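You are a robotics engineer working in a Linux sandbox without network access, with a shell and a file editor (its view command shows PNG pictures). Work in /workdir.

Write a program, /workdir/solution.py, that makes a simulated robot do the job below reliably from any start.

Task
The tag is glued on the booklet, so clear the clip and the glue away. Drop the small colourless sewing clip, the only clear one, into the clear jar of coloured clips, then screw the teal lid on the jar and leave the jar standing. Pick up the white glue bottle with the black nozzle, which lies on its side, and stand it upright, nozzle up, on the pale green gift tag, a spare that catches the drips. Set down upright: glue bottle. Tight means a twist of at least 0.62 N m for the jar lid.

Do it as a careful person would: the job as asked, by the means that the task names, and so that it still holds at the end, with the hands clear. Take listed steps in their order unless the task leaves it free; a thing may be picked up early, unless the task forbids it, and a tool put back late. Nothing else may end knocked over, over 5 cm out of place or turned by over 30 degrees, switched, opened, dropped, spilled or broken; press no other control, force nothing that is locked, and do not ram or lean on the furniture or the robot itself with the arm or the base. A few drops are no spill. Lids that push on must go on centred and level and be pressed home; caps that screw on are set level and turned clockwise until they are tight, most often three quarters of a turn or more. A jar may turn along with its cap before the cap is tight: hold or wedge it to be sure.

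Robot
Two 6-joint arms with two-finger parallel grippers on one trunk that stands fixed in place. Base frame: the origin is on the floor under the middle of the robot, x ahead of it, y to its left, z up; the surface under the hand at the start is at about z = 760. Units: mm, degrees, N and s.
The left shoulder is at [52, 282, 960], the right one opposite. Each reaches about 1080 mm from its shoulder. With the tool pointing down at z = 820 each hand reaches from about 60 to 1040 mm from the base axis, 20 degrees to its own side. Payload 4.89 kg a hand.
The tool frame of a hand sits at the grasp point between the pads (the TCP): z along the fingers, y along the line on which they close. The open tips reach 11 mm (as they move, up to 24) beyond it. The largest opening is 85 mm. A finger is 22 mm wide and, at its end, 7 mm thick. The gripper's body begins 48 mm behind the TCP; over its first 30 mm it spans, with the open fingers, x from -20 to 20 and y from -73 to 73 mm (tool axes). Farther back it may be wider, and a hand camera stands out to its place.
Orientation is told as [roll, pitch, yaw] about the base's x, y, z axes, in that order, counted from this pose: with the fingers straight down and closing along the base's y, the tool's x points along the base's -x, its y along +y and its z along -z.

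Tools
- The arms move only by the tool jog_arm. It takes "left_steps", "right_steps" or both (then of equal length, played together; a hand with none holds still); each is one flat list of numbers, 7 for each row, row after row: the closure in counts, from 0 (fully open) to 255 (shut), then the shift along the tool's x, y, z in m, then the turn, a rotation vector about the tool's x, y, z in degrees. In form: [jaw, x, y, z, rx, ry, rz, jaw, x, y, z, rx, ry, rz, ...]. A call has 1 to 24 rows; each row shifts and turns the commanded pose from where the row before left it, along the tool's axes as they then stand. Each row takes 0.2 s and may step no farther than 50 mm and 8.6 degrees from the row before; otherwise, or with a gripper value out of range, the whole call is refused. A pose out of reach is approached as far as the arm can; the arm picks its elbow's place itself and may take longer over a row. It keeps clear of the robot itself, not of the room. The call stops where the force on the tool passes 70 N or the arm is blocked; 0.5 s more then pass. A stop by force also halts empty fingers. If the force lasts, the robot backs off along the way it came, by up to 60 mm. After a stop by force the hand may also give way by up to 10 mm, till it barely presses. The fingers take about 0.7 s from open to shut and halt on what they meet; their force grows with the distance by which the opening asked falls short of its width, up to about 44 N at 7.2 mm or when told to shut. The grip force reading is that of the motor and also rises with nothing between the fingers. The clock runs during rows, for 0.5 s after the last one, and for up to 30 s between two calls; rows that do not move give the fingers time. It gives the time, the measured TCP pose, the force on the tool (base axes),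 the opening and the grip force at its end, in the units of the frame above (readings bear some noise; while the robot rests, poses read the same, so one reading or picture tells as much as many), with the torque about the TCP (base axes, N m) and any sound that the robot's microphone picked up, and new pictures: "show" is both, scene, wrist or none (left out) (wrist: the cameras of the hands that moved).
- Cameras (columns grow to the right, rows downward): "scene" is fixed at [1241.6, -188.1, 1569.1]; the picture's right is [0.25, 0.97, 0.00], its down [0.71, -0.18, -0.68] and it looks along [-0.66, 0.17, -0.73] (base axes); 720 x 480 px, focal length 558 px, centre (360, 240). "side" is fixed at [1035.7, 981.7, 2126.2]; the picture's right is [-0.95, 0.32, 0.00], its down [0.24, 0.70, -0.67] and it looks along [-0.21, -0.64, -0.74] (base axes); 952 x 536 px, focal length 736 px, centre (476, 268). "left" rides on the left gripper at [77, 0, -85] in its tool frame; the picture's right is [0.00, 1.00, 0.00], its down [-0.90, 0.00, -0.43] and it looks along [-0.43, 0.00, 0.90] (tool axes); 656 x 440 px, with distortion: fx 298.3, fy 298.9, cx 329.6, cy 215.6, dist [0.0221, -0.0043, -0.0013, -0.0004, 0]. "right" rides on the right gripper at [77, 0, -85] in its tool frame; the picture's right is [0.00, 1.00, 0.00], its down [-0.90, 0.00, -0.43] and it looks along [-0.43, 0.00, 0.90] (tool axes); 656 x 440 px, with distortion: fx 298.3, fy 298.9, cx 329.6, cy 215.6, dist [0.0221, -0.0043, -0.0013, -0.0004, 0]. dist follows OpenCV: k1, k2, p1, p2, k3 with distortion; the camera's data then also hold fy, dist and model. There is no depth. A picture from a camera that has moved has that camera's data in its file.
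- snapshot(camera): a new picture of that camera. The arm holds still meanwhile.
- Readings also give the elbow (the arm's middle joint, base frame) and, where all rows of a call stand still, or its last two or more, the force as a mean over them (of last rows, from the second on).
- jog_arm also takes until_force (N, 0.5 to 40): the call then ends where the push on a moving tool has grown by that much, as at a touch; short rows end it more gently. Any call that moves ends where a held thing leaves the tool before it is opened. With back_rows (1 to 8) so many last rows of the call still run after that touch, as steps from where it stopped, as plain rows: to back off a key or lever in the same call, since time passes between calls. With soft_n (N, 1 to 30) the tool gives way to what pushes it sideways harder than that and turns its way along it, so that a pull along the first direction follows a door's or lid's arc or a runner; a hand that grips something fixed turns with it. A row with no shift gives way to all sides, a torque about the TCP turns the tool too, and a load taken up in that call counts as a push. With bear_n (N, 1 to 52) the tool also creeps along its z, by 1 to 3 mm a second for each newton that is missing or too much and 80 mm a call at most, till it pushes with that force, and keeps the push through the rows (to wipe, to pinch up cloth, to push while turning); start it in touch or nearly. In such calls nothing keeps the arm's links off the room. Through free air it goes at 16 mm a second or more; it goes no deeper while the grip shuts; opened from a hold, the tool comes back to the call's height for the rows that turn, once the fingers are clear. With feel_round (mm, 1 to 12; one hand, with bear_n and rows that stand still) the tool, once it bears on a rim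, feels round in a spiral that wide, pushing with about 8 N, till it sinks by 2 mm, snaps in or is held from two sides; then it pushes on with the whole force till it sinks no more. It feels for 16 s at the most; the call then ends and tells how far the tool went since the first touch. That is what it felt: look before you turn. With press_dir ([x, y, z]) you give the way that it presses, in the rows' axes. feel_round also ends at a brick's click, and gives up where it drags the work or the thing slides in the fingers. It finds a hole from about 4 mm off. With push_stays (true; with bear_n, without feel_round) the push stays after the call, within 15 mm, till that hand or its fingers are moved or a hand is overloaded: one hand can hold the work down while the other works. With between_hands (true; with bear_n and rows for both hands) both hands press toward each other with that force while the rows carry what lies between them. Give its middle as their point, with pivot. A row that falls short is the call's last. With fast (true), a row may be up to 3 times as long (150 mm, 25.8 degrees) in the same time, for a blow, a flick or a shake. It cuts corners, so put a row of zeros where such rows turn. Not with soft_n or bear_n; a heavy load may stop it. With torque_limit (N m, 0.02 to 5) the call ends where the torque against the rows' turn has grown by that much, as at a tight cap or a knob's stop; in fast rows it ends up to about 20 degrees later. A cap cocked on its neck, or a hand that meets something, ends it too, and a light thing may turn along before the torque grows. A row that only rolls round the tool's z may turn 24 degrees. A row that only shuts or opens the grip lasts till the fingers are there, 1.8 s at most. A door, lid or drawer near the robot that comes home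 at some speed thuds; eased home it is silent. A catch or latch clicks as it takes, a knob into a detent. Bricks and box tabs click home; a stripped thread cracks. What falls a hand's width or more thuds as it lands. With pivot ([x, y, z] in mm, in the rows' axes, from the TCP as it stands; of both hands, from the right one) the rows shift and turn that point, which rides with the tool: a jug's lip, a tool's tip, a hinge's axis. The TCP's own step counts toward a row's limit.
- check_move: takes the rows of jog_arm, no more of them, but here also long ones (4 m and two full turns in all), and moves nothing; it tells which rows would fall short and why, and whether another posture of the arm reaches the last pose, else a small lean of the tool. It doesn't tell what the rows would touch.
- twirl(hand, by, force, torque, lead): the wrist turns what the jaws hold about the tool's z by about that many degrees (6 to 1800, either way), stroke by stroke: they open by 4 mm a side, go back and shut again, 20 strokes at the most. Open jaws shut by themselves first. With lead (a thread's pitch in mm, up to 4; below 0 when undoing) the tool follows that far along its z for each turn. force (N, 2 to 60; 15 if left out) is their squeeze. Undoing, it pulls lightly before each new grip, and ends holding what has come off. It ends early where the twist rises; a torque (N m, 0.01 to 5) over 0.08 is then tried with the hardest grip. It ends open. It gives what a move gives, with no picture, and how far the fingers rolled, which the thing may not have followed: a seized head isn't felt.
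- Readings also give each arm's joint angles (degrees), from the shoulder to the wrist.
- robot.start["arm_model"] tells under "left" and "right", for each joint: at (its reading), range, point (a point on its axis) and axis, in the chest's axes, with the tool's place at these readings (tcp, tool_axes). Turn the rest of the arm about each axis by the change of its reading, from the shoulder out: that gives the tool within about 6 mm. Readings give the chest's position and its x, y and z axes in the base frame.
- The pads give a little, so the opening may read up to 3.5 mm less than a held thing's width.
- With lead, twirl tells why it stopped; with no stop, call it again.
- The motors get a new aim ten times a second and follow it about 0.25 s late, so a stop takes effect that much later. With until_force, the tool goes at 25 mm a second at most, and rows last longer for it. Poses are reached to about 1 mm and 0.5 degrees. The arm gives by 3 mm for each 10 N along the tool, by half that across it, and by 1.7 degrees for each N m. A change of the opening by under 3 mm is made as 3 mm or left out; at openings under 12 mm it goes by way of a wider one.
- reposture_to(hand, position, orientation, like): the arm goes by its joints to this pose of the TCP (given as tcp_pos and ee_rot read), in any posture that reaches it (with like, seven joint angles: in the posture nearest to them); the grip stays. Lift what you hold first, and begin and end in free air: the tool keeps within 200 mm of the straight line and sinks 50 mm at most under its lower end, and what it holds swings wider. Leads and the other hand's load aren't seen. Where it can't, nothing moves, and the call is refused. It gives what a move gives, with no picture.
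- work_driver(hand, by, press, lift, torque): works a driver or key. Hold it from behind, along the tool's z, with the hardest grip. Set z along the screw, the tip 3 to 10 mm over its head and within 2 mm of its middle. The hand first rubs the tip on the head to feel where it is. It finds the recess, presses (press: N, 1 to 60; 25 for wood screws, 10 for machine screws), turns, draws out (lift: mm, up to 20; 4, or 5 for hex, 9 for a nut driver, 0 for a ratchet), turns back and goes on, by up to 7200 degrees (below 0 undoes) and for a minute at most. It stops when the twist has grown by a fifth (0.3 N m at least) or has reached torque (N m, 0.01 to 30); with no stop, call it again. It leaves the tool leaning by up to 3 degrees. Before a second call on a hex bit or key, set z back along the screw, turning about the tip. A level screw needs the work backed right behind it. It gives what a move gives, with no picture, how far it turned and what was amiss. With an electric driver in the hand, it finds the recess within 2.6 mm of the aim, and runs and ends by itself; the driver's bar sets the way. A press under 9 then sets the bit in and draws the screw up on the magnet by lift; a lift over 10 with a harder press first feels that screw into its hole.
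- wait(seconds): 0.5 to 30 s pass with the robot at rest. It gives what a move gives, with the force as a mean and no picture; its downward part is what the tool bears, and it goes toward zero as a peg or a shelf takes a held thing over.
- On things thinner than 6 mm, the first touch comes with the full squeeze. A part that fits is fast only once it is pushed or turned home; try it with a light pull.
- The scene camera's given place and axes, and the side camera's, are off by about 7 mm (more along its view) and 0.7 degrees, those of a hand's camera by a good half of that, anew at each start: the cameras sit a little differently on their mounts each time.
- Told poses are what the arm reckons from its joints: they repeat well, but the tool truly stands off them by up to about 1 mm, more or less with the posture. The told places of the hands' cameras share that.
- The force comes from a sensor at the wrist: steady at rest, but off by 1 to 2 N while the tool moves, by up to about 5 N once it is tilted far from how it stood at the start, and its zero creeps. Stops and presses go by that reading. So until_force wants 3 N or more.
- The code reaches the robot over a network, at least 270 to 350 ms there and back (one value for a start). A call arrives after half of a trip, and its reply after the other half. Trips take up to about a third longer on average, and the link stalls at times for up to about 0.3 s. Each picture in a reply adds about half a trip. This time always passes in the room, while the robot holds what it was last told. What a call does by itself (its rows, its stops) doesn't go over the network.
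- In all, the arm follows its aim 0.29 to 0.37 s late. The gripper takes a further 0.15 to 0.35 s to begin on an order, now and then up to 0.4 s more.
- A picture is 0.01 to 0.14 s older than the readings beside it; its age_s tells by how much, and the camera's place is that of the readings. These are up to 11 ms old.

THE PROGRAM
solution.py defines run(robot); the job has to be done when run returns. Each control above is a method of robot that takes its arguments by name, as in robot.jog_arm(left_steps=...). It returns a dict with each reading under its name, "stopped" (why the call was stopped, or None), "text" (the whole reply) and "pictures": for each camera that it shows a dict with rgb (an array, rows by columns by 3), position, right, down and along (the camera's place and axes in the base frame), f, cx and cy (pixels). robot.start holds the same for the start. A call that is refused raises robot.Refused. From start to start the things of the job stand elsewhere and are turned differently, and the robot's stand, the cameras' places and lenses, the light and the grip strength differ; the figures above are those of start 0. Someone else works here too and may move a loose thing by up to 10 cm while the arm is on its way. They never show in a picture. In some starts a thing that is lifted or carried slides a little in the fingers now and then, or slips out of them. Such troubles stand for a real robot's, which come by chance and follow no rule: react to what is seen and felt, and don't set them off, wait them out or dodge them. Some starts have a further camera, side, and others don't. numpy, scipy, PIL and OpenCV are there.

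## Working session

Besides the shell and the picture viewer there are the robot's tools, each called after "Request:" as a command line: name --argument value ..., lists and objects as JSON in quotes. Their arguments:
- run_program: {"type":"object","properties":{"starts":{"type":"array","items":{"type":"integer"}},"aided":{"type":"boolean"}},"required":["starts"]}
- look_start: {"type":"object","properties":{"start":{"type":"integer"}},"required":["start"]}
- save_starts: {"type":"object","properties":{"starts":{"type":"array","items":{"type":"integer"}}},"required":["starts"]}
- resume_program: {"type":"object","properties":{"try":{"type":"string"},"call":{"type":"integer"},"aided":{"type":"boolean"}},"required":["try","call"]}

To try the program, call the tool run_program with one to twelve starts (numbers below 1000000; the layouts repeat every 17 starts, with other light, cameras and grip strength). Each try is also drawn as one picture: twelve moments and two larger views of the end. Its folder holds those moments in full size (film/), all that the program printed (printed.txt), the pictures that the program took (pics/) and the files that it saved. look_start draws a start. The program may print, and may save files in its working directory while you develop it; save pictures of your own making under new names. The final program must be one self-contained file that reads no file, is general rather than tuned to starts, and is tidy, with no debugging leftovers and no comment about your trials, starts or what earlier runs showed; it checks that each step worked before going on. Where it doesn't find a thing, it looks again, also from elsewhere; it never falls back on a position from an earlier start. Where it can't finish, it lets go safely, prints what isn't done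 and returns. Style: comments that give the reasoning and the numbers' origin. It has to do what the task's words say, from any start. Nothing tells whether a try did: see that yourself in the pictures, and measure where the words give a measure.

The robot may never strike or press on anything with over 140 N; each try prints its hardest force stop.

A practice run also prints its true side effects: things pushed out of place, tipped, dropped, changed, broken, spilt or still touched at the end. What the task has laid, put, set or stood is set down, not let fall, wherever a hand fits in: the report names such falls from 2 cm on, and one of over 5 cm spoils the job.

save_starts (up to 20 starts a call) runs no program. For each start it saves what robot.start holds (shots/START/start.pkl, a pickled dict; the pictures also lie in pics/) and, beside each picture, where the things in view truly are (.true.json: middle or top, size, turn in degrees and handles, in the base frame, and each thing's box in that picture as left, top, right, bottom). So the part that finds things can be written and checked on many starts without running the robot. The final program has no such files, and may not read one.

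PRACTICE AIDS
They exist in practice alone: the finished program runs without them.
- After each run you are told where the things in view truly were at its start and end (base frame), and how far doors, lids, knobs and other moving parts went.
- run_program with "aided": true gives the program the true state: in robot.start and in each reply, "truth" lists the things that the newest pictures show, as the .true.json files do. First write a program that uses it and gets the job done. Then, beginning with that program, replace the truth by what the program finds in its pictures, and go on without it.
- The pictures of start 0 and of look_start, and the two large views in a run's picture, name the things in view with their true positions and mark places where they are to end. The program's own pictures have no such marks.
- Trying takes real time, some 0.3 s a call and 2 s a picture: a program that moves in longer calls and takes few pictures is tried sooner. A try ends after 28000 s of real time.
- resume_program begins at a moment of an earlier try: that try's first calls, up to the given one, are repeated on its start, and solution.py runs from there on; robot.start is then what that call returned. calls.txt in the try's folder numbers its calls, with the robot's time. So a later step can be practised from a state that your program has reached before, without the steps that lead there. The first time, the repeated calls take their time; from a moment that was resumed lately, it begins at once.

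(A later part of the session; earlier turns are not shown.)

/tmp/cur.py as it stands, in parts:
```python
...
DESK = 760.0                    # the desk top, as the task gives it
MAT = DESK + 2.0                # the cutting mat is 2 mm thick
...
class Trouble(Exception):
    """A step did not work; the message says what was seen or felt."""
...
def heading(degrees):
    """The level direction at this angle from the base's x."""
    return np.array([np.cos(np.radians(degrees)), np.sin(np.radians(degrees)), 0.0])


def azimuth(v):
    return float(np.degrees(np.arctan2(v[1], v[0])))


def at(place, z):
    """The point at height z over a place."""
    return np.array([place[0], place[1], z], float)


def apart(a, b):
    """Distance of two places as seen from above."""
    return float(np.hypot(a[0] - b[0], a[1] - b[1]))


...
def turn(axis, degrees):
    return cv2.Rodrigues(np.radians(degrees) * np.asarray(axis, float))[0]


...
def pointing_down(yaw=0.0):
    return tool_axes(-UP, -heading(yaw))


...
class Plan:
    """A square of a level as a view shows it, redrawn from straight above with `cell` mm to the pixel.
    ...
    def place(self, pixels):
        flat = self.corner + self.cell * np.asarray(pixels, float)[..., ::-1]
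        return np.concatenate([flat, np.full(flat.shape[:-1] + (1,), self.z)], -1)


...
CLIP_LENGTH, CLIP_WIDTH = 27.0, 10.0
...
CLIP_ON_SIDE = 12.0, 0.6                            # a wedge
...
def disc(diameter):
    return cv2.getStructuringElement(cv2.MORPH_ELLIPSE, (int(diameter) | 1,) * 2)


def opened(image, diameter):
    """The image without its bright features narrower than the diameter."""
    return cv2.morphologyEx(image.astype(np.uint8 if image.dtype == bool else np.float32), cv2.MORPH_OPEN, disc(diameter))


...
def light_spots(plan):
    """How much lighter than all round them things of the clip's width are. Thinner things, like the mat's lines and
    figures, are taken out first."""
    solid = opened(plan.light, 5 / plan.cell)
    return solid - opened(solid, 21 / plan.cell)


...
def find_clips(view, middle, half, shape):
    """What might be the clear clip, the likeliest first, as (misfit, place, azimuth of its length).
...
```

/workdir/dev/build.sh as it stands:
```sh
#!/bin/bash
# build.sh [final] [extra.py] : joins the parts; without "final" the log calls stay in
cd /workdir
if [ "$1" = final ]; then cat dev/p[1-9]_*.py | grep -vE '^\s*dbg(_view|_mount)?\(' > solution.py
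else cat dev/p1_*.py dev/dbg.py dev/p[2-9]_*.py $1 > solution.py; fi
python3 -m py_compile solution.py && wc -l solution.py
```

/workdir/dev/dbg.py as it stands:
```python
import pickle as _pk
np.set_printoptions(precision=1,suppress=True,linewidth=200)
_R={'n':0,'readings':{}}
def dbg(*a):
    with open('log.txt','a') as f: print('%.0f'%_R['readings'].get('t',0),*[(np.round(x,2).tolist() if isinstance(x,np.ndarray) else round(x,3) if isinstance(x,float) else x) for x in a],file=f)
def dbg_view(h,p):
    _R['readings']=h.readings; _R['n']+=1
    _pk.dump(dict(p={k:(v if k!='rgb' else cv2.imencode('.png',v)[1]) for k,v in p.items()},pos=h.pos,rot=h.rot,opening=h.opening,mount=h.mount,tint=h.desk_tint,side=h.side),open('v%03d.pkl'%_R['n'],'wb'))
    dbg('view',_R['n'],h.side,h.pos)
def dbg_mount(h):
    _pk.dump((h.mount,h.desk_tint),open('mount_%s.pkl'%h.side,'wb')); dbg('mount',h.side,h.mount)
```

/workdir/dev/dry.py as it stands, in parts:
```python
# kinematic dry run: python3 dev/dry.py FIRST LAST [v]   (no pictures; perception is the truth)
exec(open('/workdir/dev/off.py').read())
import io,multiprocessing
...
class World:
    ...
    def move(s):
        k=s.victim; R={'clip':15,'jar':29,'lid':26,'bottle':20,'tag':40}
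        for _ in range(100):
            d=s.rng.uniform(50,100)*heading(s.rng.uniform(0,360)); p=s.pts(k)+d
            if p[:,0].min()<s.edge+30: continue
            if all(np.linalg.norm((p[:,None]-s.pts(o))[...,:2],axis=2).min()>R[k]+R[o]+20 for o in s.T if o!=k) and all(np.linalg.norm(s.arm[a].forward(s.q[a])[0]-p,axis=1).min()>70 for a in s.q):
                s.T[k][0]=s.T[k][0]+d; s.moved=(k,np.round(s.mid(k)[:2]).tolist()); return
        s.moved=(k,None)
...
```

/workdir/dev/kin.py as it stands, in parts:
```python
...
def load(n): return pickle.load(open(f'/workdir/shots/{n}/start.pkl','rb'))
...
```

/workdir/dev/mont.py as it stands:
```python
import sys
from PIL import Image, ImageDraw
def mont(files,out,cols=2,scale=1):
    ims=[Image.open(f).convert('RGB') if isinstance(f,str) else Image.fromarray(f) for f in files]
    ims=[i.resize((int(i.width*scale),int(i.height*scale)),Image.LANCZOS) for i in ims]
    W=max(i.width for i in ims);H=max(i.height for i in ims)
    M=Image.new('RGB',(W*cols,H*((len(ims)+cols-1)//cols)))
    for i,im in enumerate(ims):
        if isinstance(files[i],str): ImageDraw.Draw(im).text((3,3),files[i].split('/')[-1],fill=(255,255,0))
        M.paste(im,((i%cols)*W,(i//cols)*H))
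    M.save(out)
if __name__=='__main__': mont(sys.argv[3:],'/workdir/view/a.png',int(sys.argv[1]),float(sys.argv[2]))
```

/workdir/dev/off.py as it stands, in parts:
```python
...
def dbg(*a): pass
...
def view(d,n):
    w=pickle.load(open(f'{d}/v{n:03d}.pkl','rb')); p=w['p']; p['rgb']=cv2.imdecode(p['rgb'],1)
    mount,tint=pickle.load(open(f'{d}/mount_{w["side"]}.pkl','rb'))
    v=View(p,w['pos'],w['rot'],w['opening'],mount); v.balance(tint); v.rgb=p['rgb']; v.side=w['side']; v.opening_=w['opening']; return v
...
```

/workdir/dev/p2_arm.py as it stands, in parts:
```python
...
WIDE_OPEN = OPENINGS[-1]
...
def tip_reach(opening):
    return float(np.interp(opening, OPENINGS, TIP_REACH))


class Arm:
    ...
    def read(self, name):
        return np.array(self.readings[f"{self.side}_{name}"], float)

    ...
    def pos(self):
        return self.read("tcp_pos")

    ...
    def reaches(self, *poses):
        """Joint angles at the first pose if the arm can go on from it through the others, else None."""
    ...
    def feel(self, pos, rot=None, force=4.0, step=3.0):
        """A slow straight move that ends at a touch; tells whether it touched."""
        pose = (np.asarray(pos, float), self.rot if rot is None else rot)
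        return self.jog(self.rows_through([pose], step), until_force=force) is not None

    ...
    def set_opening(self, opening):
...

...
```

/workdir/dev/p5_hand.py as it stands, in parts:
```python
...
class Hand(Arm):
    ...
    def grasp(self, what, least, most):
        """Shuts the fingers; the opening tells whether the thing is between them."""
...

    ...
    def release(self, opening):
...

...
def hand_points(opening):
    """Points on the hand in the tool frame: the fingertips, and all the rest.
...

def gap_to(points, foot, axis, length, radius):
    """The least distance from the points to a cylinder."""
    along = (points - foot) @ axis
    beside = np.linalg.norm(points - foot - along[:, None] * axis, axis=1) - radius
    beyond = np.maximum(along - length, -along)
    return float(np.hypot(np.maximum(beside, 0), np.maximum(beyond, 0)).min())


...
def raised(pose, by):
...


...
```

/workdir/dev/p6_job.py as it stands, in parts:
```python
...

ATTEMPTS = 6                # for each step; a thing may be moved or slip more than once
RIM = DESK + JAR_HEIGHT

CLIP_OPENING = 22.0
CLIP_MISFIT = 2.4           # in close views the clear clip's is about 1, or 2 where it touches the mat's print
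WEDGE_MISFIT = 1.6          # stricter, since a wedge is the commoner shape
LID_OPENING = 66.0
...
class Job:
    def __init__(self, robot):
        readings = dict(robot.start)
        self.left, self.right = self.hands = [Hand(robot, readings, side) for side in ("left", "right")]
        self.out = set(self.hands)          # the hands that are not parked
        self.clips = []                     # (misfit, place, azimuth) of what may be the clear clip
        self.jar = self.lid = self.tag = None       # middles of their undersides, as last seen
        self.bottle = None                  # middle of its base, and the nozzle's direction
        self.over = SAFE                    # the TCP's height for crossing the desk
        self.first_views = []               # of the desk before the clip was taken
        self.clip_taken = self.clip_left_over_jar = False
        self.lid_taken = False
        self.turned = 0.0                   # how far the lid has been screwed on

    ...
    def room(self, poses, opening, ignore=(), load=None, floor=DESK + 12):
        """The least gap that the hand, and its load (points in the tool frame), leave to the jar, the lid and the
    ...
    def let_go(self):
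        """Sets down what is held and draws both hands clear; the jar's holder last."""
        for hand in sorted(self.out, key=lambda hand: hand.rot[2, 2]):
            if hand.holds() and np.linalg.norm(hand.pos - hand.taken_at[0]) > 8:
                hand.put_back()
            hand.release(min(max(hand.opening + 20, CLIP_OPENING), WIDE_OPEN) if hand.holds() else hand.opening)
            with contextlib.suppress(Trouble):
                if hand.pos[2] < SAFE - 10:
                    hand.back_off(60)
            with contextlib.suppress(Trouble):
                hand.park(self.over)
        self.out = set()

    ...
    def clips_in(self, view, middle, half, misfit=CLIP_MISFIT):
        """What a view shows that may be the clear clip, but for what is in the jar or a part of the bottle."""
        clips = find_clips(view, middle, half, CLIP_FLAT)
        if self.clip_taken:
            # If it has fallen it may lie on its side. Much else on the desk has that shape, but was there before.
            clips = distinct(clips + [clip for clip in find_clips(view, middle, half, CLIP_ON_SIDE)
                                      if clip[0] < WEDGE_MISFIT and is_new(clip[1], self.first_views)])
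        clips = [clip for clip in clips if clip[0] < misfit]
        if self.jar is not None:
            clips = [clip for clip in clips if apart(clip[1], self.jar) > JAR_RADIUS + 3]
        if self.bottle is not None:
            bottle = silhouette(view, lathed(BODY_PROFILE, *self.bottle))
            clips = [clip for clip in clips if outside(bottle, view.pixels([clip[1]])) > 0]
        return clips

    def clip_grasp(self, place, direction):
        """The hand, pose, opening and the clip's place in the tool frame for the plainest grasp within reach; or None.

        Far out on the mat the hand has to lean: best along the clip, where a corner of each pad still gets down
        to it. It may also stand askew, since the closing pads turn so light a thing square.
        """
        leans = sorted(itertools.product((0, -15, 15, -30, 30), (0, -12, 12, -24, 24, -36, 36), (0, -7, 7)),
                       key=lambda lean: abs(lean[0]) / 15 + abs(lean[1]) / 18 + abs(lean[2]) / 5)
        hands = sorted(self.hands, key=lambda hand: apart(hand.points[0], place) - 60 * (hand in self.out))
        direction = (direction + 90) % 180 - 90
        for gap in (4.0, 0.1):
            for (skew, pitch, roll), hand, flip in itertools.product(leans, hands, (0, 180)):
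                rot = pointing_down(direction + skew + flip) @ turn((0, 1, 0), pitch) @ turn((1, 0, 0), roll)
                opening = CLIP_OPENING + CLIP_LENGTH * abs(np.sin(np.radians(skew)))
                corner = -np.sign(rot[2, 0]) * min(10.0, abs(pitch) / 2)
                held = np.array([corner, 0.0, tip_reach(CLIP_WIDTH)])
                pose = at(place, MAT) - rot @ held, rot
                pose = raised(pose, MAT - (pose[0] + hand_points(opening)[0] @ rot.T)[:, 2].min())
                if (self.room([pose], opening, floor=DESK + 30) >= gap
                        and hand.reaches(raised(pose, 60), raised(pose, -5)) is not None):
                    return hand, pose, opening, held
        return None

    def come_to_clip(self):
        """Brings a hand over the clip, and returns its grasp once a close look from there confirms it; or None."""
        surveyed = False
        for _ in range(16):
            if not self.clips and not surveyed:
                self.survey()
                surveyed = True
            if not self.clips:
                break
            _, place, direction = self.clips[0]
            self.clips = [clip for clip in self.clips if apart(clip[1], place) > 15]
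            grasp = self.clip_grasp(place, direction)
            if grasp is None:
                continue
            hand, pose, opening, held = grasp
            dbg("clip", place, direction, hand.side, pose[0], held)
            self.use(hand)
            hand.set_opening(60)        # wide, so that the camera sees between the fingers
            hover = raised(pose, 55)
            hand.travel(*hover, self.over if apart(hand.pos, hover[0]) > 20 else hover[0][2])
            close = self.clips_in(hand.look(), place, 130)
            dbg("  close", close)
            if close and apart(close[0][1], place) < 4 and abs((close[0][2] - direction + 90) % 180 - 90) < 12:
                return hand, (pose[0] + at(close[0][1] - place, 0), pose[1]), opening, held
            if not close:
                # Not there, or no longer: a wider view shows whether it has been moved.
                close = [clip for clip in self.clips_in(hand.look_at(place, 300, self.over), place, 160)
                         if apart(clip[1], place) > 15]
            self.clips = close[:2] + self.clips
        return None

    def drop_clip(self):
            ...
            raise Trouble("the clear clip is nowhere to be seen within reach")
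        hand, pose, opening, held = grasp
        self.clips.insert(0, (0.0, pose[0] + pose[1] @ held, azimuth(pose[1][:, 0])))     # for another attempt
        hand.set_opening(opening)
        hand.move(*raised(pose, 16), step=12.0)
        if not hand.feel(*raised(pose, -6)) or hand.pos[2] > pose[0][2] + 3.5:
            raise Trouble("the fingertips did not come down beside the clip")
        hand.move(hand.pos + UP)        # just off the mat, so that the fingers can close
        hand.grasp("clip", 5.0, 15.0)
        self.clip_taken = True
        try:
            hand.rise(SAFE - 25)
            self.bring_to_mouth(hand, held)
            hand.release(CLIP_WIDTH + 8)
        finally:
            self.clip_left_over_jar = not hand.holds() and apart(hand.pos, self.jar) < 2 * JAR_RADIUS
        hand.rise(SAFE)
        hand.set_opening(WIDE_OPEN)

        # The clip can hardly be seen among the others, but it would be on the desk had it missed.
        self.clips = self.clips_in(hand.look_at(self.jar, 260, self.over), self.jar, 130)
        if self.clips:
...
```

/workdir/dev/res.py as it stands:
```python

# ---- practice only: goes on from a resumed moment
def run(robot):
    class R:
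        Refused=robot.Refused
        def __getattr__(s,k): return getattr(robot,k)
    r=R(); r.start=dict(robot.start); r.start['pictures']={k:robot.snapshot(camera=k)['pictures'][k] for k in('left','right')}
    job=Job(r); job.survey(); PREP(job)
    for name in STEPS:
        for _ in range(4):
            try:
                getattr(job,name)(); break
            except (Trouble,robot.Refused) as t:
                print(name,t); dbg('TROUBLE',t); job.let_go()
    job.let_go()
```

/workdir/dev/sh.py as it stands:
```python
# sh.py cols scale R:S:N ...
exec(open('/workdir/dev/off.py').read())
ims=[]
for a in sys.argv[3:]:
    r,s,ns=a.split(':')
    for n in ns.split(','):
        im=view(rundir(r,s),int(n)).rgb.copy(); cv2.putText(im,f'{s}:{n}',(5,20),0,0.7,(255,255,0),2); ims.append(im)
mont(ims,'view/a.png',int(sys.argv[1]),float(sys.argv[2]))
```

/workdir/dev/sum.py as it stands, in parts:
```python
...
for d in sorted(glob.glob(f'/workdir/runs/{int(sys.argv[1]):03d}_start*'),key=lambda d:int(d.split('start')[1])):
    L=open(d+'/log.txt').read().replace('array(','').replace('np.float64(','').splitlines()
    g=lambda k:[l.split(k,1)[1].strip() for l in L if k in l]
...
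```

View /workdir/view/a.png

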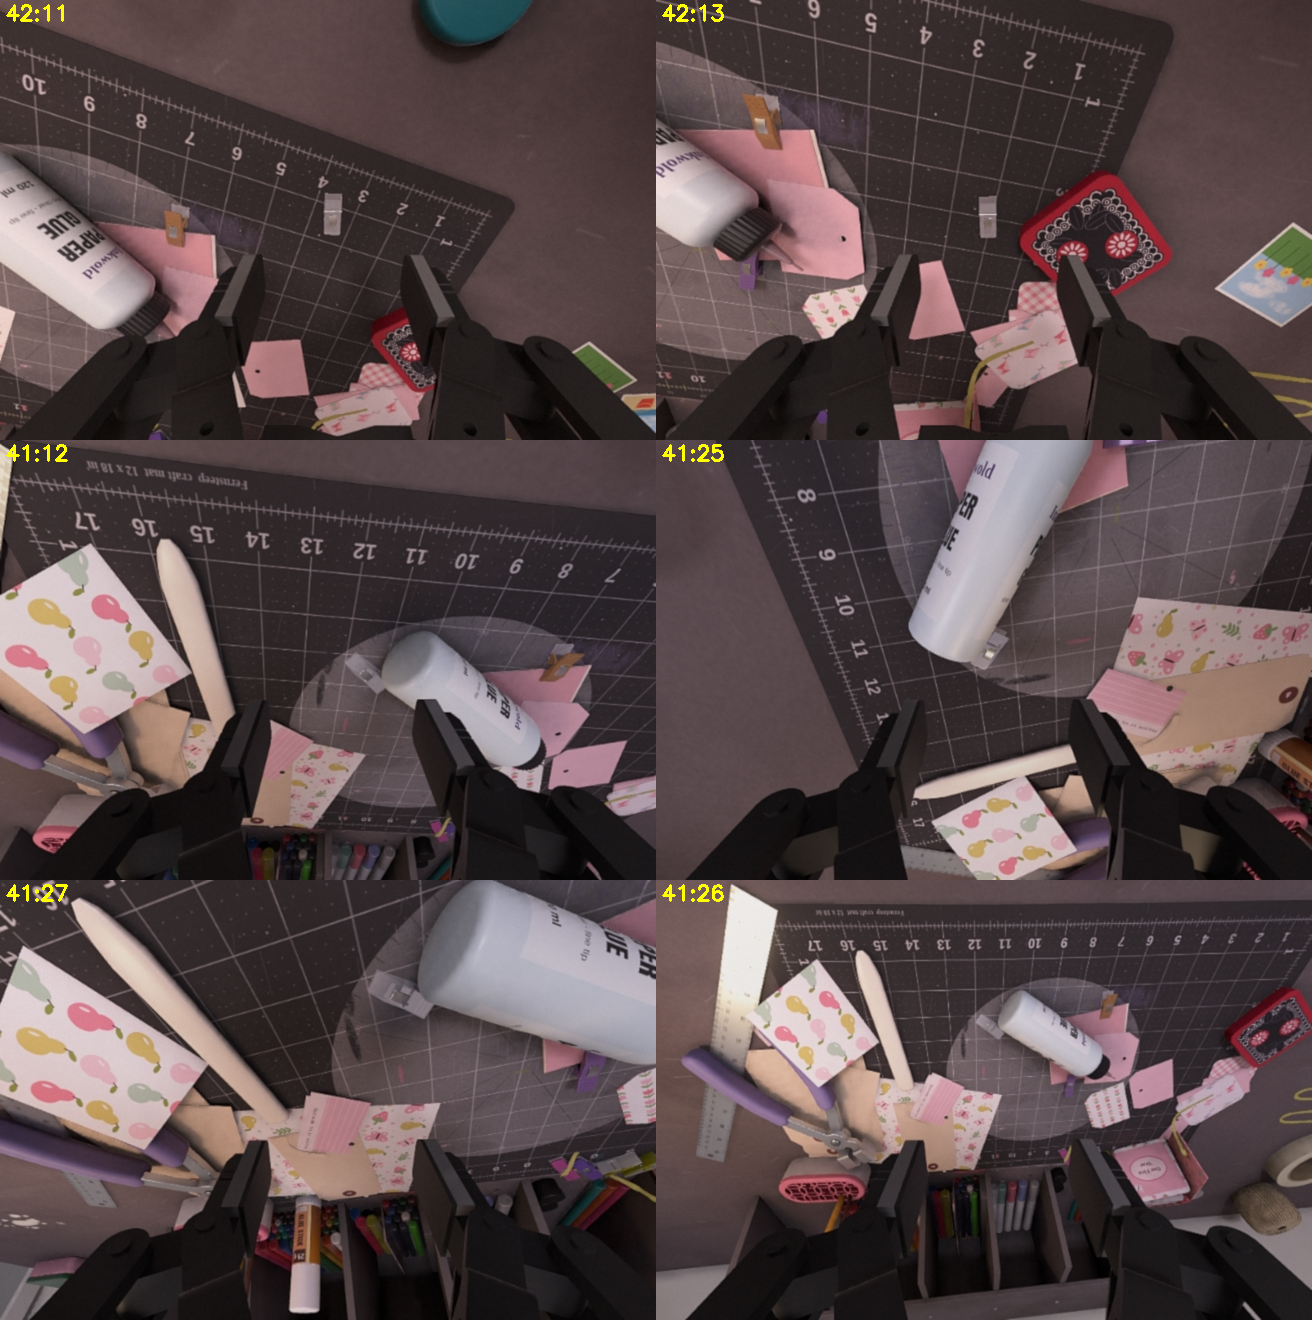

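```bash
cd /workdir && f(){ grep -vE "saw |bottle\?" runs/031_start$1/log.txt | sed 's/array(//g; s/np.float64(//g; s/\([0-9]\.[0-9][0-9]\)[0-9]*/\1/g' | cut -c1-190; }; f 39 | tail -n +11 | grep -v " view "; grep " view " runs/031_start39/log.txt | tail -3; echo; f 43 | tail -22; grep -h "grasp clip" runs/031*/log.txt | awk '{print $4}' | tr '\n' ' '
```

```text
56 clip [874.88, 168.55, 766.0] 111.80 left [874.88, 168.55, 786.24] [-0.0, 0.0, 24.59]
74   close [(0.80, [874.5, 169.3, 766. ]), 113.42)]
83 grasp clip 10.1 [874.5, 168.8, 786.6]
90 INJECTED clip [787.8, 123.8, 880.0] 0.0
90 TROUBLE the left arm was stopped: practice drop
96 clip [874.53, 169.33, 761.65] 111.80 left [874.53, 169.33, 786.24] [-0.0, 0.0, 24.59]
105   close [(1.43, [820.5, 150.3, 766. ]), 0.0)]
105 clip [820.53, 150.33, 766.0] 0.0 left [820.53, 150.33, 786.24] [-0.0, 0.0, 24.59]
114   close [(1.81, [822.3, 151.3, 766. ]), 180.0)]
123 grasp clip 0.0 [822.6, 150.8, 786.9]
123 TROUBLE the fingers shut to 0 mm, which is not the clip
131 clip [822.28, 151.33, 761.65] 180.0 left [822.28, 151.33, 786.24] [-0.0, 0.0, 24.59]
141   close []
145 clip [862.48, 171.73, 766.0] 63.43 left [862.48, 171.73, 786.24] [-0.0, 0.0, 24.59]
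152   close [(1.95, [863.4, 172.8, 766. ]), 71.56)]
162 grasp clip 8.8 [864.3, 172.6, 786.7]
169 INJECTED clip [700.0, 79.4, 879.4] 0.0
169 TROUBLE the left arm was stopped: practice drop
175 clip [863.41, 172.75, 761.65] -116.56 left [863.41, 172.75, 786.24] [-0.0, 0.0, 24.59]
184   close [(1.75, [812.7, 147.8, 766. ]), 180.0), (1.94, [982.5, 141.8, 766. ]), 23.49)]
184 clip [812.66, 147.75, 766.0] 180.0 left [812.66, 147.75, 786.24] [-0.0, 0.0, 24.59]
192   close []
197 clip [982.45, 141.75, 766.0] 23.49 left [981.66, 141.41, 788.61] [10.0, 0.0, 24.59]
204   close []
209 clip [850.49, -146.38, 766.0] 22.62 right [850.49, -146.38, 786.24] [-0.0, 0.0, 24.59]
224   close []
229 clip [907.71, -50.68, 766.0] 165.96 right [908.44, -50.86, 787.99] [6.0, 0.0, 24.59]
235   close []
273 miss [-2.4, 0.7, -3.3] [0.2, 0.2, -0.3]
298 clip [810.4, 146.8, 766.0] 7.12 left [810.4, 146.8, 786.24] [-0.0, 0.0, 24.59]
310   close [(2.10, [813.5, 147.5, 766. ]), 3.36)]
320 grasp clip 8.4 [813.4, 147.0, 786.9]
325 INJECTED clip [813.7, 147.2, 880.3] 0.0
325 TROUBLE the left arm was stopped: practice drop
331 clip [813.51, 147.48, 761.65] -172.87 left [813.51, 147.48, 786.24] [-0.0, 0.0, 24.59]
341   close []
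346 clip [851.4, -146.04, 766.0] 19.44 right [851.4, -146.04, 786.24] [-0.0, 0.0, 24.59]
366   close []
371 clip [907.06, -51.8, 766.0] 175.23 right [907.81, -51.86, 787.99] [6.0, 0.0, 24.59]
377   close []
440 clip [852.31, -145.28, 766.0] 21.80 right [852.31, -145.28, 786.24] [-0.0, 0.0, 24.59]
457   close []
462 clip [906.5, -49.5, 766.0] 165.96 right [907.23, -49.68, 787.99] [6.0, 0.0, 24.59]
472   close []
477 TROUBLE the clear clip is nowhere to be seen within reach
483 miss [2.9, -2.5, 0.4] [0.4, 0.1, 0.4]
539 clip [1039.51, -354.27, 766.0] 54.78 right [1035.84, -359.47, 788.07] [10.0, 0.0, 24.59]
556   close []
560 TROUBLE the right arm was stopped in row 8 (right hand): the arm was blocked (hand on something outside); the commanded pose is now the measured one
530 view 57 right [840.3, -149.3, 960.2]
539 view 58 right [781.0, -60.4, 960.7]
556 view 59 right [1035.9, -359.5, 842.5]

757 view 50 right [733.8, -83.7, 847.9]
757 lies at [-0.15, -0.15, -0.15] [1.50, 1.54, 1.47]
765 view 51 right [712.5, -115.4, 790.5]
765 lies at [-0.17, -0.15, -0.15] [1.53, 1.54, 1.47]
768 grasp bottle 36.5 [712.6, -115.4, 790.7]
777 view 52 right [605.1, -20.4, 860.2]
777 upright [-3.5, 11.75, 2.0] 0.32 0.82
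777 TROUBLE the bottle does not show between the fingers
802 view 53 right [710.0, -133.1, 1032.7]
806 view 54 right [615.2, -13.9, 1013.8]
816 view 55 right [726.7, -96.2, 848.5]
816 lies at [-0.15, -0.15, -0.15] [1.46, 1.57, 1.44]
824 view 56 right [703.5, -128.7, 790.6]
824 lies at [-0.15, -0.15, -0.14] [1.59, 1.49, 1.41]
827 grasp bottle 36.5 [703.5, -128.5, 790.8]
835 view 57 right [605.1, -20.0, 859.4]
835 upright [0.0, -7.75, 1.5] 0.65 0.84
835 bottle in hand ([614.1,  -4. , 784.4]), [-0., -0.,  1.])) [610.03, -10.58, 760.0] [610.52, -11.16, 760.0]
840 set_down True [0.38, 0.09, 2.52] [1.9, -0.4, -0.3] [0.09, 0.04, 0.24]
845 view 58 right [573.6, -73.6, 879.2]
845 upright [-0.25, 4.0, -0.75] 0.55 0.68
845 on tag [22, 29] 1.0 0.0
10.0 10.0 10.0 10.0 10.1 0.0 8.8 8.4 10.1 10.1 10.1 10.4 10.1 10.1 9.9 0.0 10.0 10.0 10.0 10.0 
```

```bash
cd /workdir && python3 - <<'EOF'
import json,glob
T={}
for f in glob.glob('shots/0/pics/*.true.json'):
    for t in json.load(open(f))['things']:
        T[(t['name'],tuple(t['centre'][:2]))]=t
for k,t in sorted(T.items(),key=lambda kv:kv[0][1]):
    if t['foot_top_z'][1]>772 and t['centre'][0]<1160 and 'clip' not in k[0]: print(k,t['size'],t['foot_top_z'])
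EOF
```

```text
Traceback (most recent call last):
  File "<stdin>", line 7, in <module>
KeyError: 'foot_top_z'
```

```bash
cd /workdir && python3 - <<'EOF'
import json,glob
T={}
for f in glob.glob('shots/0/pics/*.true.json'):
    for t in json.load(open(f))['things']:
        T[(t['name'],tuple(t['centre'][:2]))]=t
for k,t in sorted(T.items(),key=lambda kv:kv[0][1]):
    if 'foot_top_z' in t and t['foot_top_z'][1]>772 and t['centre'][0]<1160 and 'clip' not in k[0]: print(k[0],k[1],t.get('size'),t['foot_top_z'])
EOF
grep " view " runs/031_start39/log.txt | sed -n '9,20p' | tr '\n' ';'; python3 dev/sh.py 3 0.7 31:39:11,12,14,15,16,59 31:43:52,57
```

```text
glue bottle (951.0, 14.0) [38.0, 38.0, 148.0] [762.0, 803.0]
74 view 9 left [874.4, 168.8, 842.4];105 view 10 left [874.6, 170.0, 841.5];114 view 11 left [820.6, 150.6, 842.2];141 view 12 left [822.8, 150.3, 840.5];145 view 13 left [834.3, 153.7, 976.1];152 view 14 left [863.2, 171.7, 841.4];184 view 15 left [864.1, 173.8, 841.0];192 view 16 left [813.0, 147.4, 842.2];197 view 17 left [825.2, 150.1, 980.4];204 view 18 left [981.9, 141.9, 842.9];209 view 19 left [941.4, 160.1, 977.0];224 view 20 right [850.2, -147.0, 841.5];
```

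View /workdir/view/a.png

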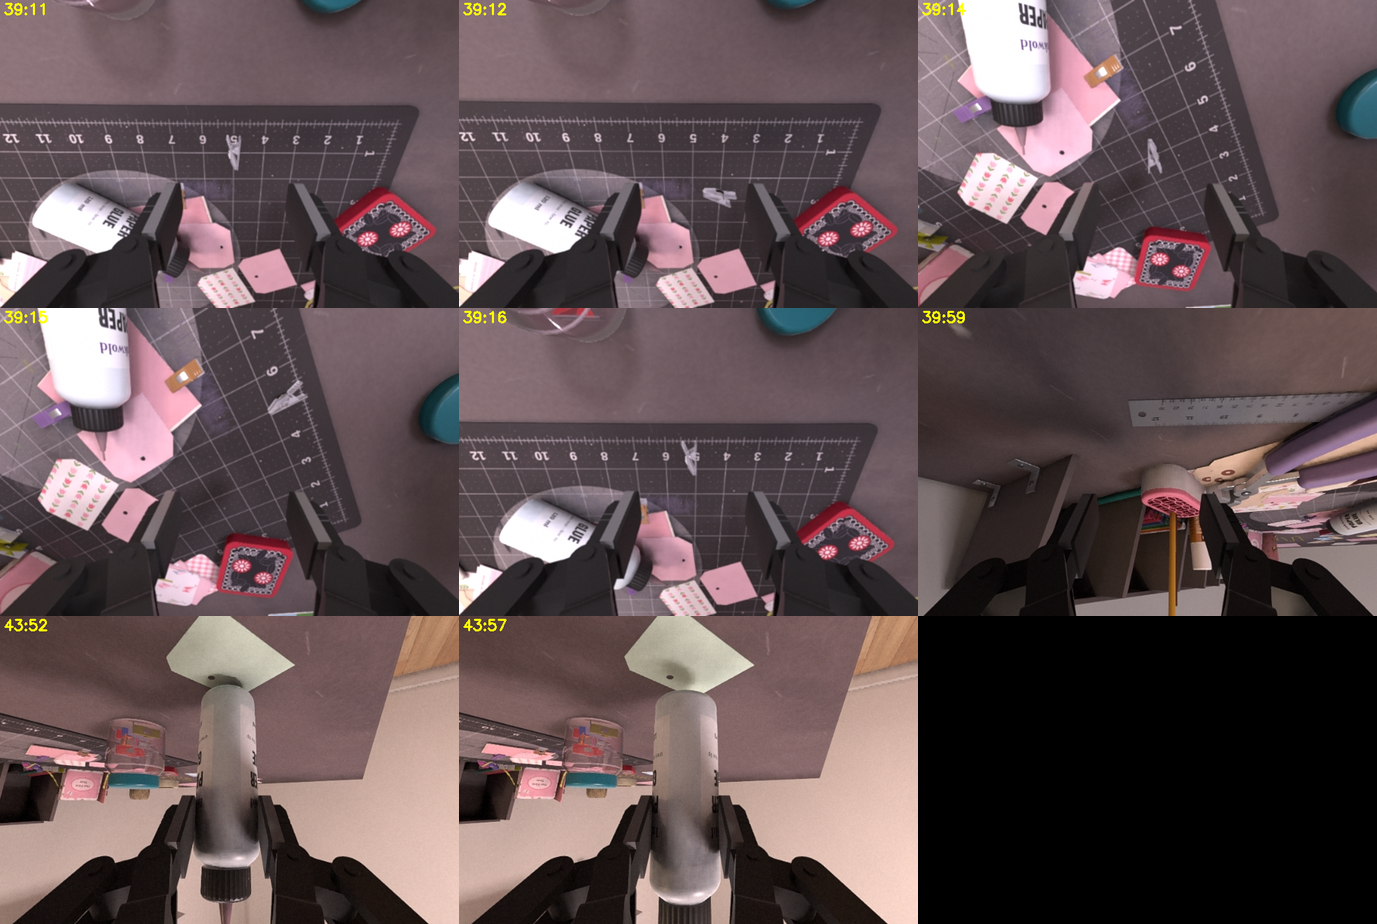

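```bash
cd /workdir && python3 - <<'EOF'
p='dev/p6_job.py'; s=open(p).read()
old=s[s.index("    def clip_grasp(self, place, direction):"):s.index("    def come_to_clip(self):")]
new='''    def clip_grasp(self, place, direction):
        """The plainest grasp within reach: hand, pose, opening, the clip's place in the tool frame, and kind; or None.

        Far out on the mat the hand has to lean: best along the clip, where a corner of each pad still gets down
        to it. It may also stand askew, since the closing pads turn so light a thing square.
        """
        leans = sorted(itertools.product((0, -15, 15, -30, 30), (0, -12, 12, -24, 24, -36, 36), (0, -7, 7)),
                       key=lambda lean: abs(lean[0]) / 15 + abs(lean[1]) / 18 + abs(lean[2]) / 5)
        hands = sorted(self.hands, key=lambda hand: apart(hand.points[0], place) - 60 * (hand in self.out))
        direction = (direction + 90) % 180 - 90
        for grip, (skew, pitch, roll), hand, flip in itertools.product(self.clip_grips, leans, hands, (0, 180)):
            swivel, shift, opening = grip
            rot = pointing_down(direction + swivel + skew + flip) @ turn((0, 1, 0), pitch) @ turn((1, 0, 0), roll)
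            opening += CLIP_LENGTH * abs(np.sin(np.radians(skew)))
            corner = -np.sign(rot[2, 0]) * min(10.0, abs(pitch) / 2)
            held = np.array([corner + shift * heading(direction) @ rot[:, 0], 0.0, tip_reach(CLIP_WIDTH)])
            pose = at(place, MAT) - rot @ held, rot
            pose = raised(pose, MAT - (pose[0] + hand_points(opening)[0] @ rot.T)[:, 2].min())
            if self.room([pose], opening, floor=DESK + 30) > 2 and hand.reaches(raised(pose, 60), raised(pose, -5)) is not None:
                return hand, pose, opening, held, grip
        return None

'''
s=s.replace(old,new)
s=s.replace('''            hand, pose, opening, held = grasp
            dbg("clip", place, direction, hand.side, pose[0], held)
''','''            hand, pose = grasp[:2]
            dbg("clip", place, direction, hand.side, pose[0], grasp[2:])
''')
s=s.replace('''                return hand, (pose[0] + at(close[0][1] - place, 0), pose[1]), opening, held
''','''                self.clips.insert(0, close[0])      # for another attempt
                return hand, (pose[0] + at(close[0][1] - place, 0), pose[1]), *grasp[2:]
''')
s=s.replace('''        hand, pose, opening, held = grasp
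        self.clips.insert(0, (0.0, pose[0] + pose[1] @ held, azimuth(pose[1][:, 0])))     # for another attempt
        hand.set_opening(opening)
        hand.move(*raised(pose, 16), step=12.0)
        if not hand.feel(*raised(pose, -6)) or hand.pos[2] > pose[0][2] + 3.5:
            raise Trouble("the fingertips did not come down beside the clip")
''','''        hand, pose, opening, held, grip = grasp
        hand.set_opening(opening)
        hand.move(*raised(pose, 35), step=12.0)
        if not hand.feel(*raised(pose, -6)) or hand.pos[2] > pose[0][2] + 3.5:
            self.clip_grips.sort(key=grip.__eq__)       # the other kinds come first from now on
            raise Trouble("the fingertips did not come down beside the clip")
''')
s=s.replace('''hand.grasp("clip", 5.0, 15.0)''','''hand.grasp("clip", CLIP_WIDTH - 5, CLIP_LENGTH + 4)''')
s=s.replace('''hand.release(CLIP_WIDTH + 8)''','''hand.release(hand.opening + 8)''')
s=s.replace('''CLIP_OPENING = 22.0
''','''# The fingers' turn against the clip, their shift along it, and their opening: across its middle or, where a neighbour
# is in the way, closely across either end, or from end to end.
CLIP_GRIPS = [(0, 0.0, CLIP_WIDTH + 12), (0, 9.0, CLIP_WIDTH + 6), (0, -9.0, CLIP_WIDTH + 6), (90, 0.0, CLIP_LENGTH + 8)]
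''')
s=s.replace("min(max(hand.opening + 20, CLIP_OPENING), WIDE_OPEN)","min(hand.opening + 16, WIDE_OPEN)")
s=s.replace('''        self.jar = self.lid = self.tag = None ''','''        self.clip_grips = list(CLIP_GRIPS)
        self.jar = self.lid = self.tag = None ''')
s=s.replace('''        clips = [clip for clip in clips if clip[0] < misfit]
''','''        clips = [clip for clip in clips if clip[0] < misfit and in_the_open(clip[1])]
''')
s=s.replace("ATTEMPTS = 6 ","ATTEMPTS = 9 ")
open(p,'w').write(s)
p='dev/p5_hand.py'; s=open(p).read()
s=s.replace('''def gap_to(points''','''def in_the_open(place):
    """Whether a hand can come down here. Racks stand along the desk's far side, and a lamp over its far corner."""
    return place[0] < 830 or (place[0] < 1020 and abs(place[1]) < 300)


def gap_to(points''')
open(p,'w').write(s)
EOF
grep -n CLIP_OPENING dev/p*.py
cat > dev/t42.py <<'EOF'
exec(open('/workdir/dev/off.py').read())
# side-lying clips: crops of the plan round the known place
C=[('runs/031_start39',[(10,(821,150)),(11,(821,150)),(12,(863,172)),(13,(863,172)),(14,(863,172)),(15,(813,147)),(16,(813,147)),(17,(813,147))])]
ims=[]
for d,L in C:
    for n,p in L:
        v=view(d,n); P=Plan(v,p,30,MAT+4,0.5)
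        solid=cv2.morphologyEx(opened(P.light,2/P.cell),cv2.MORPH_CLOSE,disc(5/P.cell)); solid=opened(solid,5/P.cell)
        a=[P.light-np.median(P.light),light_spots(P),solid-opened(solid,21/P.cell)]
        ims.append(cv2.resize(np.repeat(np.clip(np.vstack(a)*150+30,0,255).astype(np.uint8)[...,None],3,2),None,fx=1.3,fy=1.3))
        print(n,[(round(c[0],2),np.round(c[1][:2])) for c in find_clips(v,p,60,CLIP_ON_SIDE)])
mont(ims,'view/a.png',8,1.0)
EOF
python3 dev/t42.py
```

```text
10 [(1.25, array([820., 150.]))]
11 [(1.36, array([822., 151.]))]
12 []
13 [(0.9, array([865., 174.]))]
14 [(1.5, array([862., 175.]))]
15 [(1.12, array([810., 146.]))]
16 [(1.6, array([814., 148.]))]
17 [(1.78, array([813., 147.]))]
```

View /workdir/view/a.png

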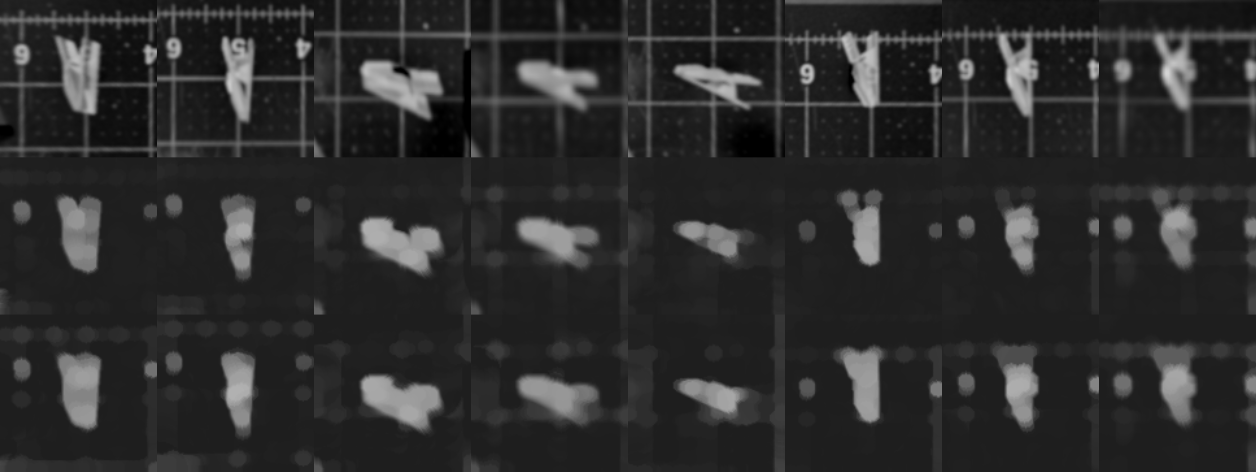

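```bash
cd /workdir && sed -i 's/^WEDGE_MISFIT = 1.6 /WEDGE_MISFIT = 2.0 /' dev/p6_job.py && awk '$2>126 && $2<137' runs/031_start42/calls.txt; (cat dev/res.py; cat <<'EOF'
STEPS=['drop_clip']
def PREP(job): pass
EOF
) > dev/x.py; dev/build.sh dev/x.py
```

```text
65 126.8 s jog_arm
66 128.7 s jog_arm
67 130.1 s jog_arm
68 133.9 s jog_arm
69 135.7 s jog_arm
1679 solution.py
```

Request:
resume_program --try "031_start42" --call 68

```text
start 42: the program ran to its end; ended at 277 s after 72 calls; force stops 0; side effects: none; picture: runs/032_start42/film.png
truly, at the start (base frame, mm): sewing clip middle [866.0, 163.0, 765.0], turned 31.0 degrees; clip jar middle [700.0, 30.0, 793.0], turned -90.0 degrees; glue bottle middle [901.0, 14.0, 782.0], turned 146.0 degrees; plain gift tag middle [635.0, -296.0, 760.0], turned 159.0 degrees; tag end middle [645.0, -271.0, 760.0], turned to 0.0 degrees (shut 0.0, open 80.0); clip jaw middle [699.0, 26.0, 789.0], turned to -0.0 degrees (shut 0.0, open 32.0); sewing clip middle [702.0, 28.0, 789.0], turned -90.0 degrees; clip jaw middle [702.0, 22.0, 779.0], turned to -0.0 degrees (shut 0.0, open 32.0); sewing clip middle [700.0, 25.0, 779.0], turned 0.0 degrees; clip jaw middle [702.0, 35.0, 779.0], turned to -0.0 degrees (shut 0.0, open 32.0); clip jaw middle [687.0, 28.0, 769.0], turned to -0.0 degrees (shut 0.0, open 32.0); sewing clip middle [700.0, 38.0, 779.0], turned 0.0 degrees; sewing clip middle [689.0, 30.0, 769.0], turned -90.0 degrees; clip jaw middle [701.0, 32.0, 769.0], turned to -0.0 degrees (shut 0.0, open 32.0); clip jaw middle [712.0, 28.0, 769.0], turned to -0.0 degrees (shut 0.0, open 32.0); jar lid middle [700.0, 160.0, 766.0], turned -90.0 degrees
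truly, at the end (base frame, mm): sewing clip middle [684.0, 34.0, 793.0], turned 155.0 degrees; clip jar middle [700.0, 30.0, 793.0], turned -90.0 degrees; glue bottle middle [901.0, 14.0, 782.0], turned 146.0 degrees; plain gift tag middle [635.0, -296.0, 760.0], turned 159.0 degrees
truly, parts that move: tag end turns from 0 (shut) to 80 (open) degrees: 0 at the start, 0 to 0 on the way, 0 at the end; clip jaw turns from 0 (shut) to 32 (open) degrees: -0 at the start, -0 to -0 on the way, -0 at the end; clip jaw turns from 0 (shut) to 32 (open) degrees: -0 at the start, -0 to -0 on the way, -0 at the end; clip jaw turns from 0 (shut) to 32 (open) degrees: -0 at the start, -0 to -0 on the way, -0 at the end; clip jaw turns from 0 (shut) to 32 (open) degrees: -0 at the start, -0 to -0 on the way, -0 at the end; clip jaw turns from 0 (shut) to 32 (open) degrees: -0 at the start, -0 to -0 on the way, -0 at the end; clip jaw turns from 0 (shut) to 32 (open) degrees: -0 at the start, -0 to -0 on the way, -0 at the end; clip jaw turns from 0 (shut) to 32 (open) degrees: -0 at the start, -0 to -0 on the way, -0 at the end
drop_clip the fingertips did not come down beside the clip
```

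```bash
cd /workdir && ls && ls dev && wc -l dev/p*.py && cat dev/build.sh
```

```text
__pycache__
dev
pics
runs
shots
solution.py
start0
view
build.sh
core0.py
dbg.py
dry.py
e1.py
e2.py
e3.py
e4.py
e5.py
e6.py
final_ctx4.py
inj.py
kin.py
lg.sh
mont.py
mounts.pkl
off.py
p1_base.py
p2_arm.py
p3_view.py
p4_find.py
p5_hand.py
p6_job.py
res.py
sh.py
sum.py
t1.py
t10.py
t11.py
t12.py
t13.py
t14.py
t15.py
t16.py
t17.py
t18.py
t19.py
t2.py
t20.py
t21.py
t22.py
t23.py
t24.py
t25.py
t26.py
t27.py
t28.py
t3.py
t30.py
t31.py
t32.py
t33.py
t34.py
t35.py
t36.py
t37.py
t38.py
t39.py
t4.py
t40.py
t41.py
t42.py
t5.py
t6.py
t7.py
t8.py
t9.py
x.py
x017.py
   66 dev/p1_base.py
  189 dev/p2_arm.py
  146 dev/p3_view.py
  369 dev/p4_find.py
  143 dev/p5_hand.py
  738 dev/p6_job.py
 1651 total
#!/bin/bash
# build.sh [final] [extra.py] : joins the parts; without "final" the log calls stay in
cd /workdir
if [ "$1" = final ]; then cat dev/p[1-9]_*.py | grep -vE '^\s*dbg(_view|_mount)?\(' > solution.py
else cat dev/p1_*.py dev/dbg.py dev/p[2-9]_*.py $1 > solution.py; fi
python3 -m py_compile solution.py && wc -l solution.py
```

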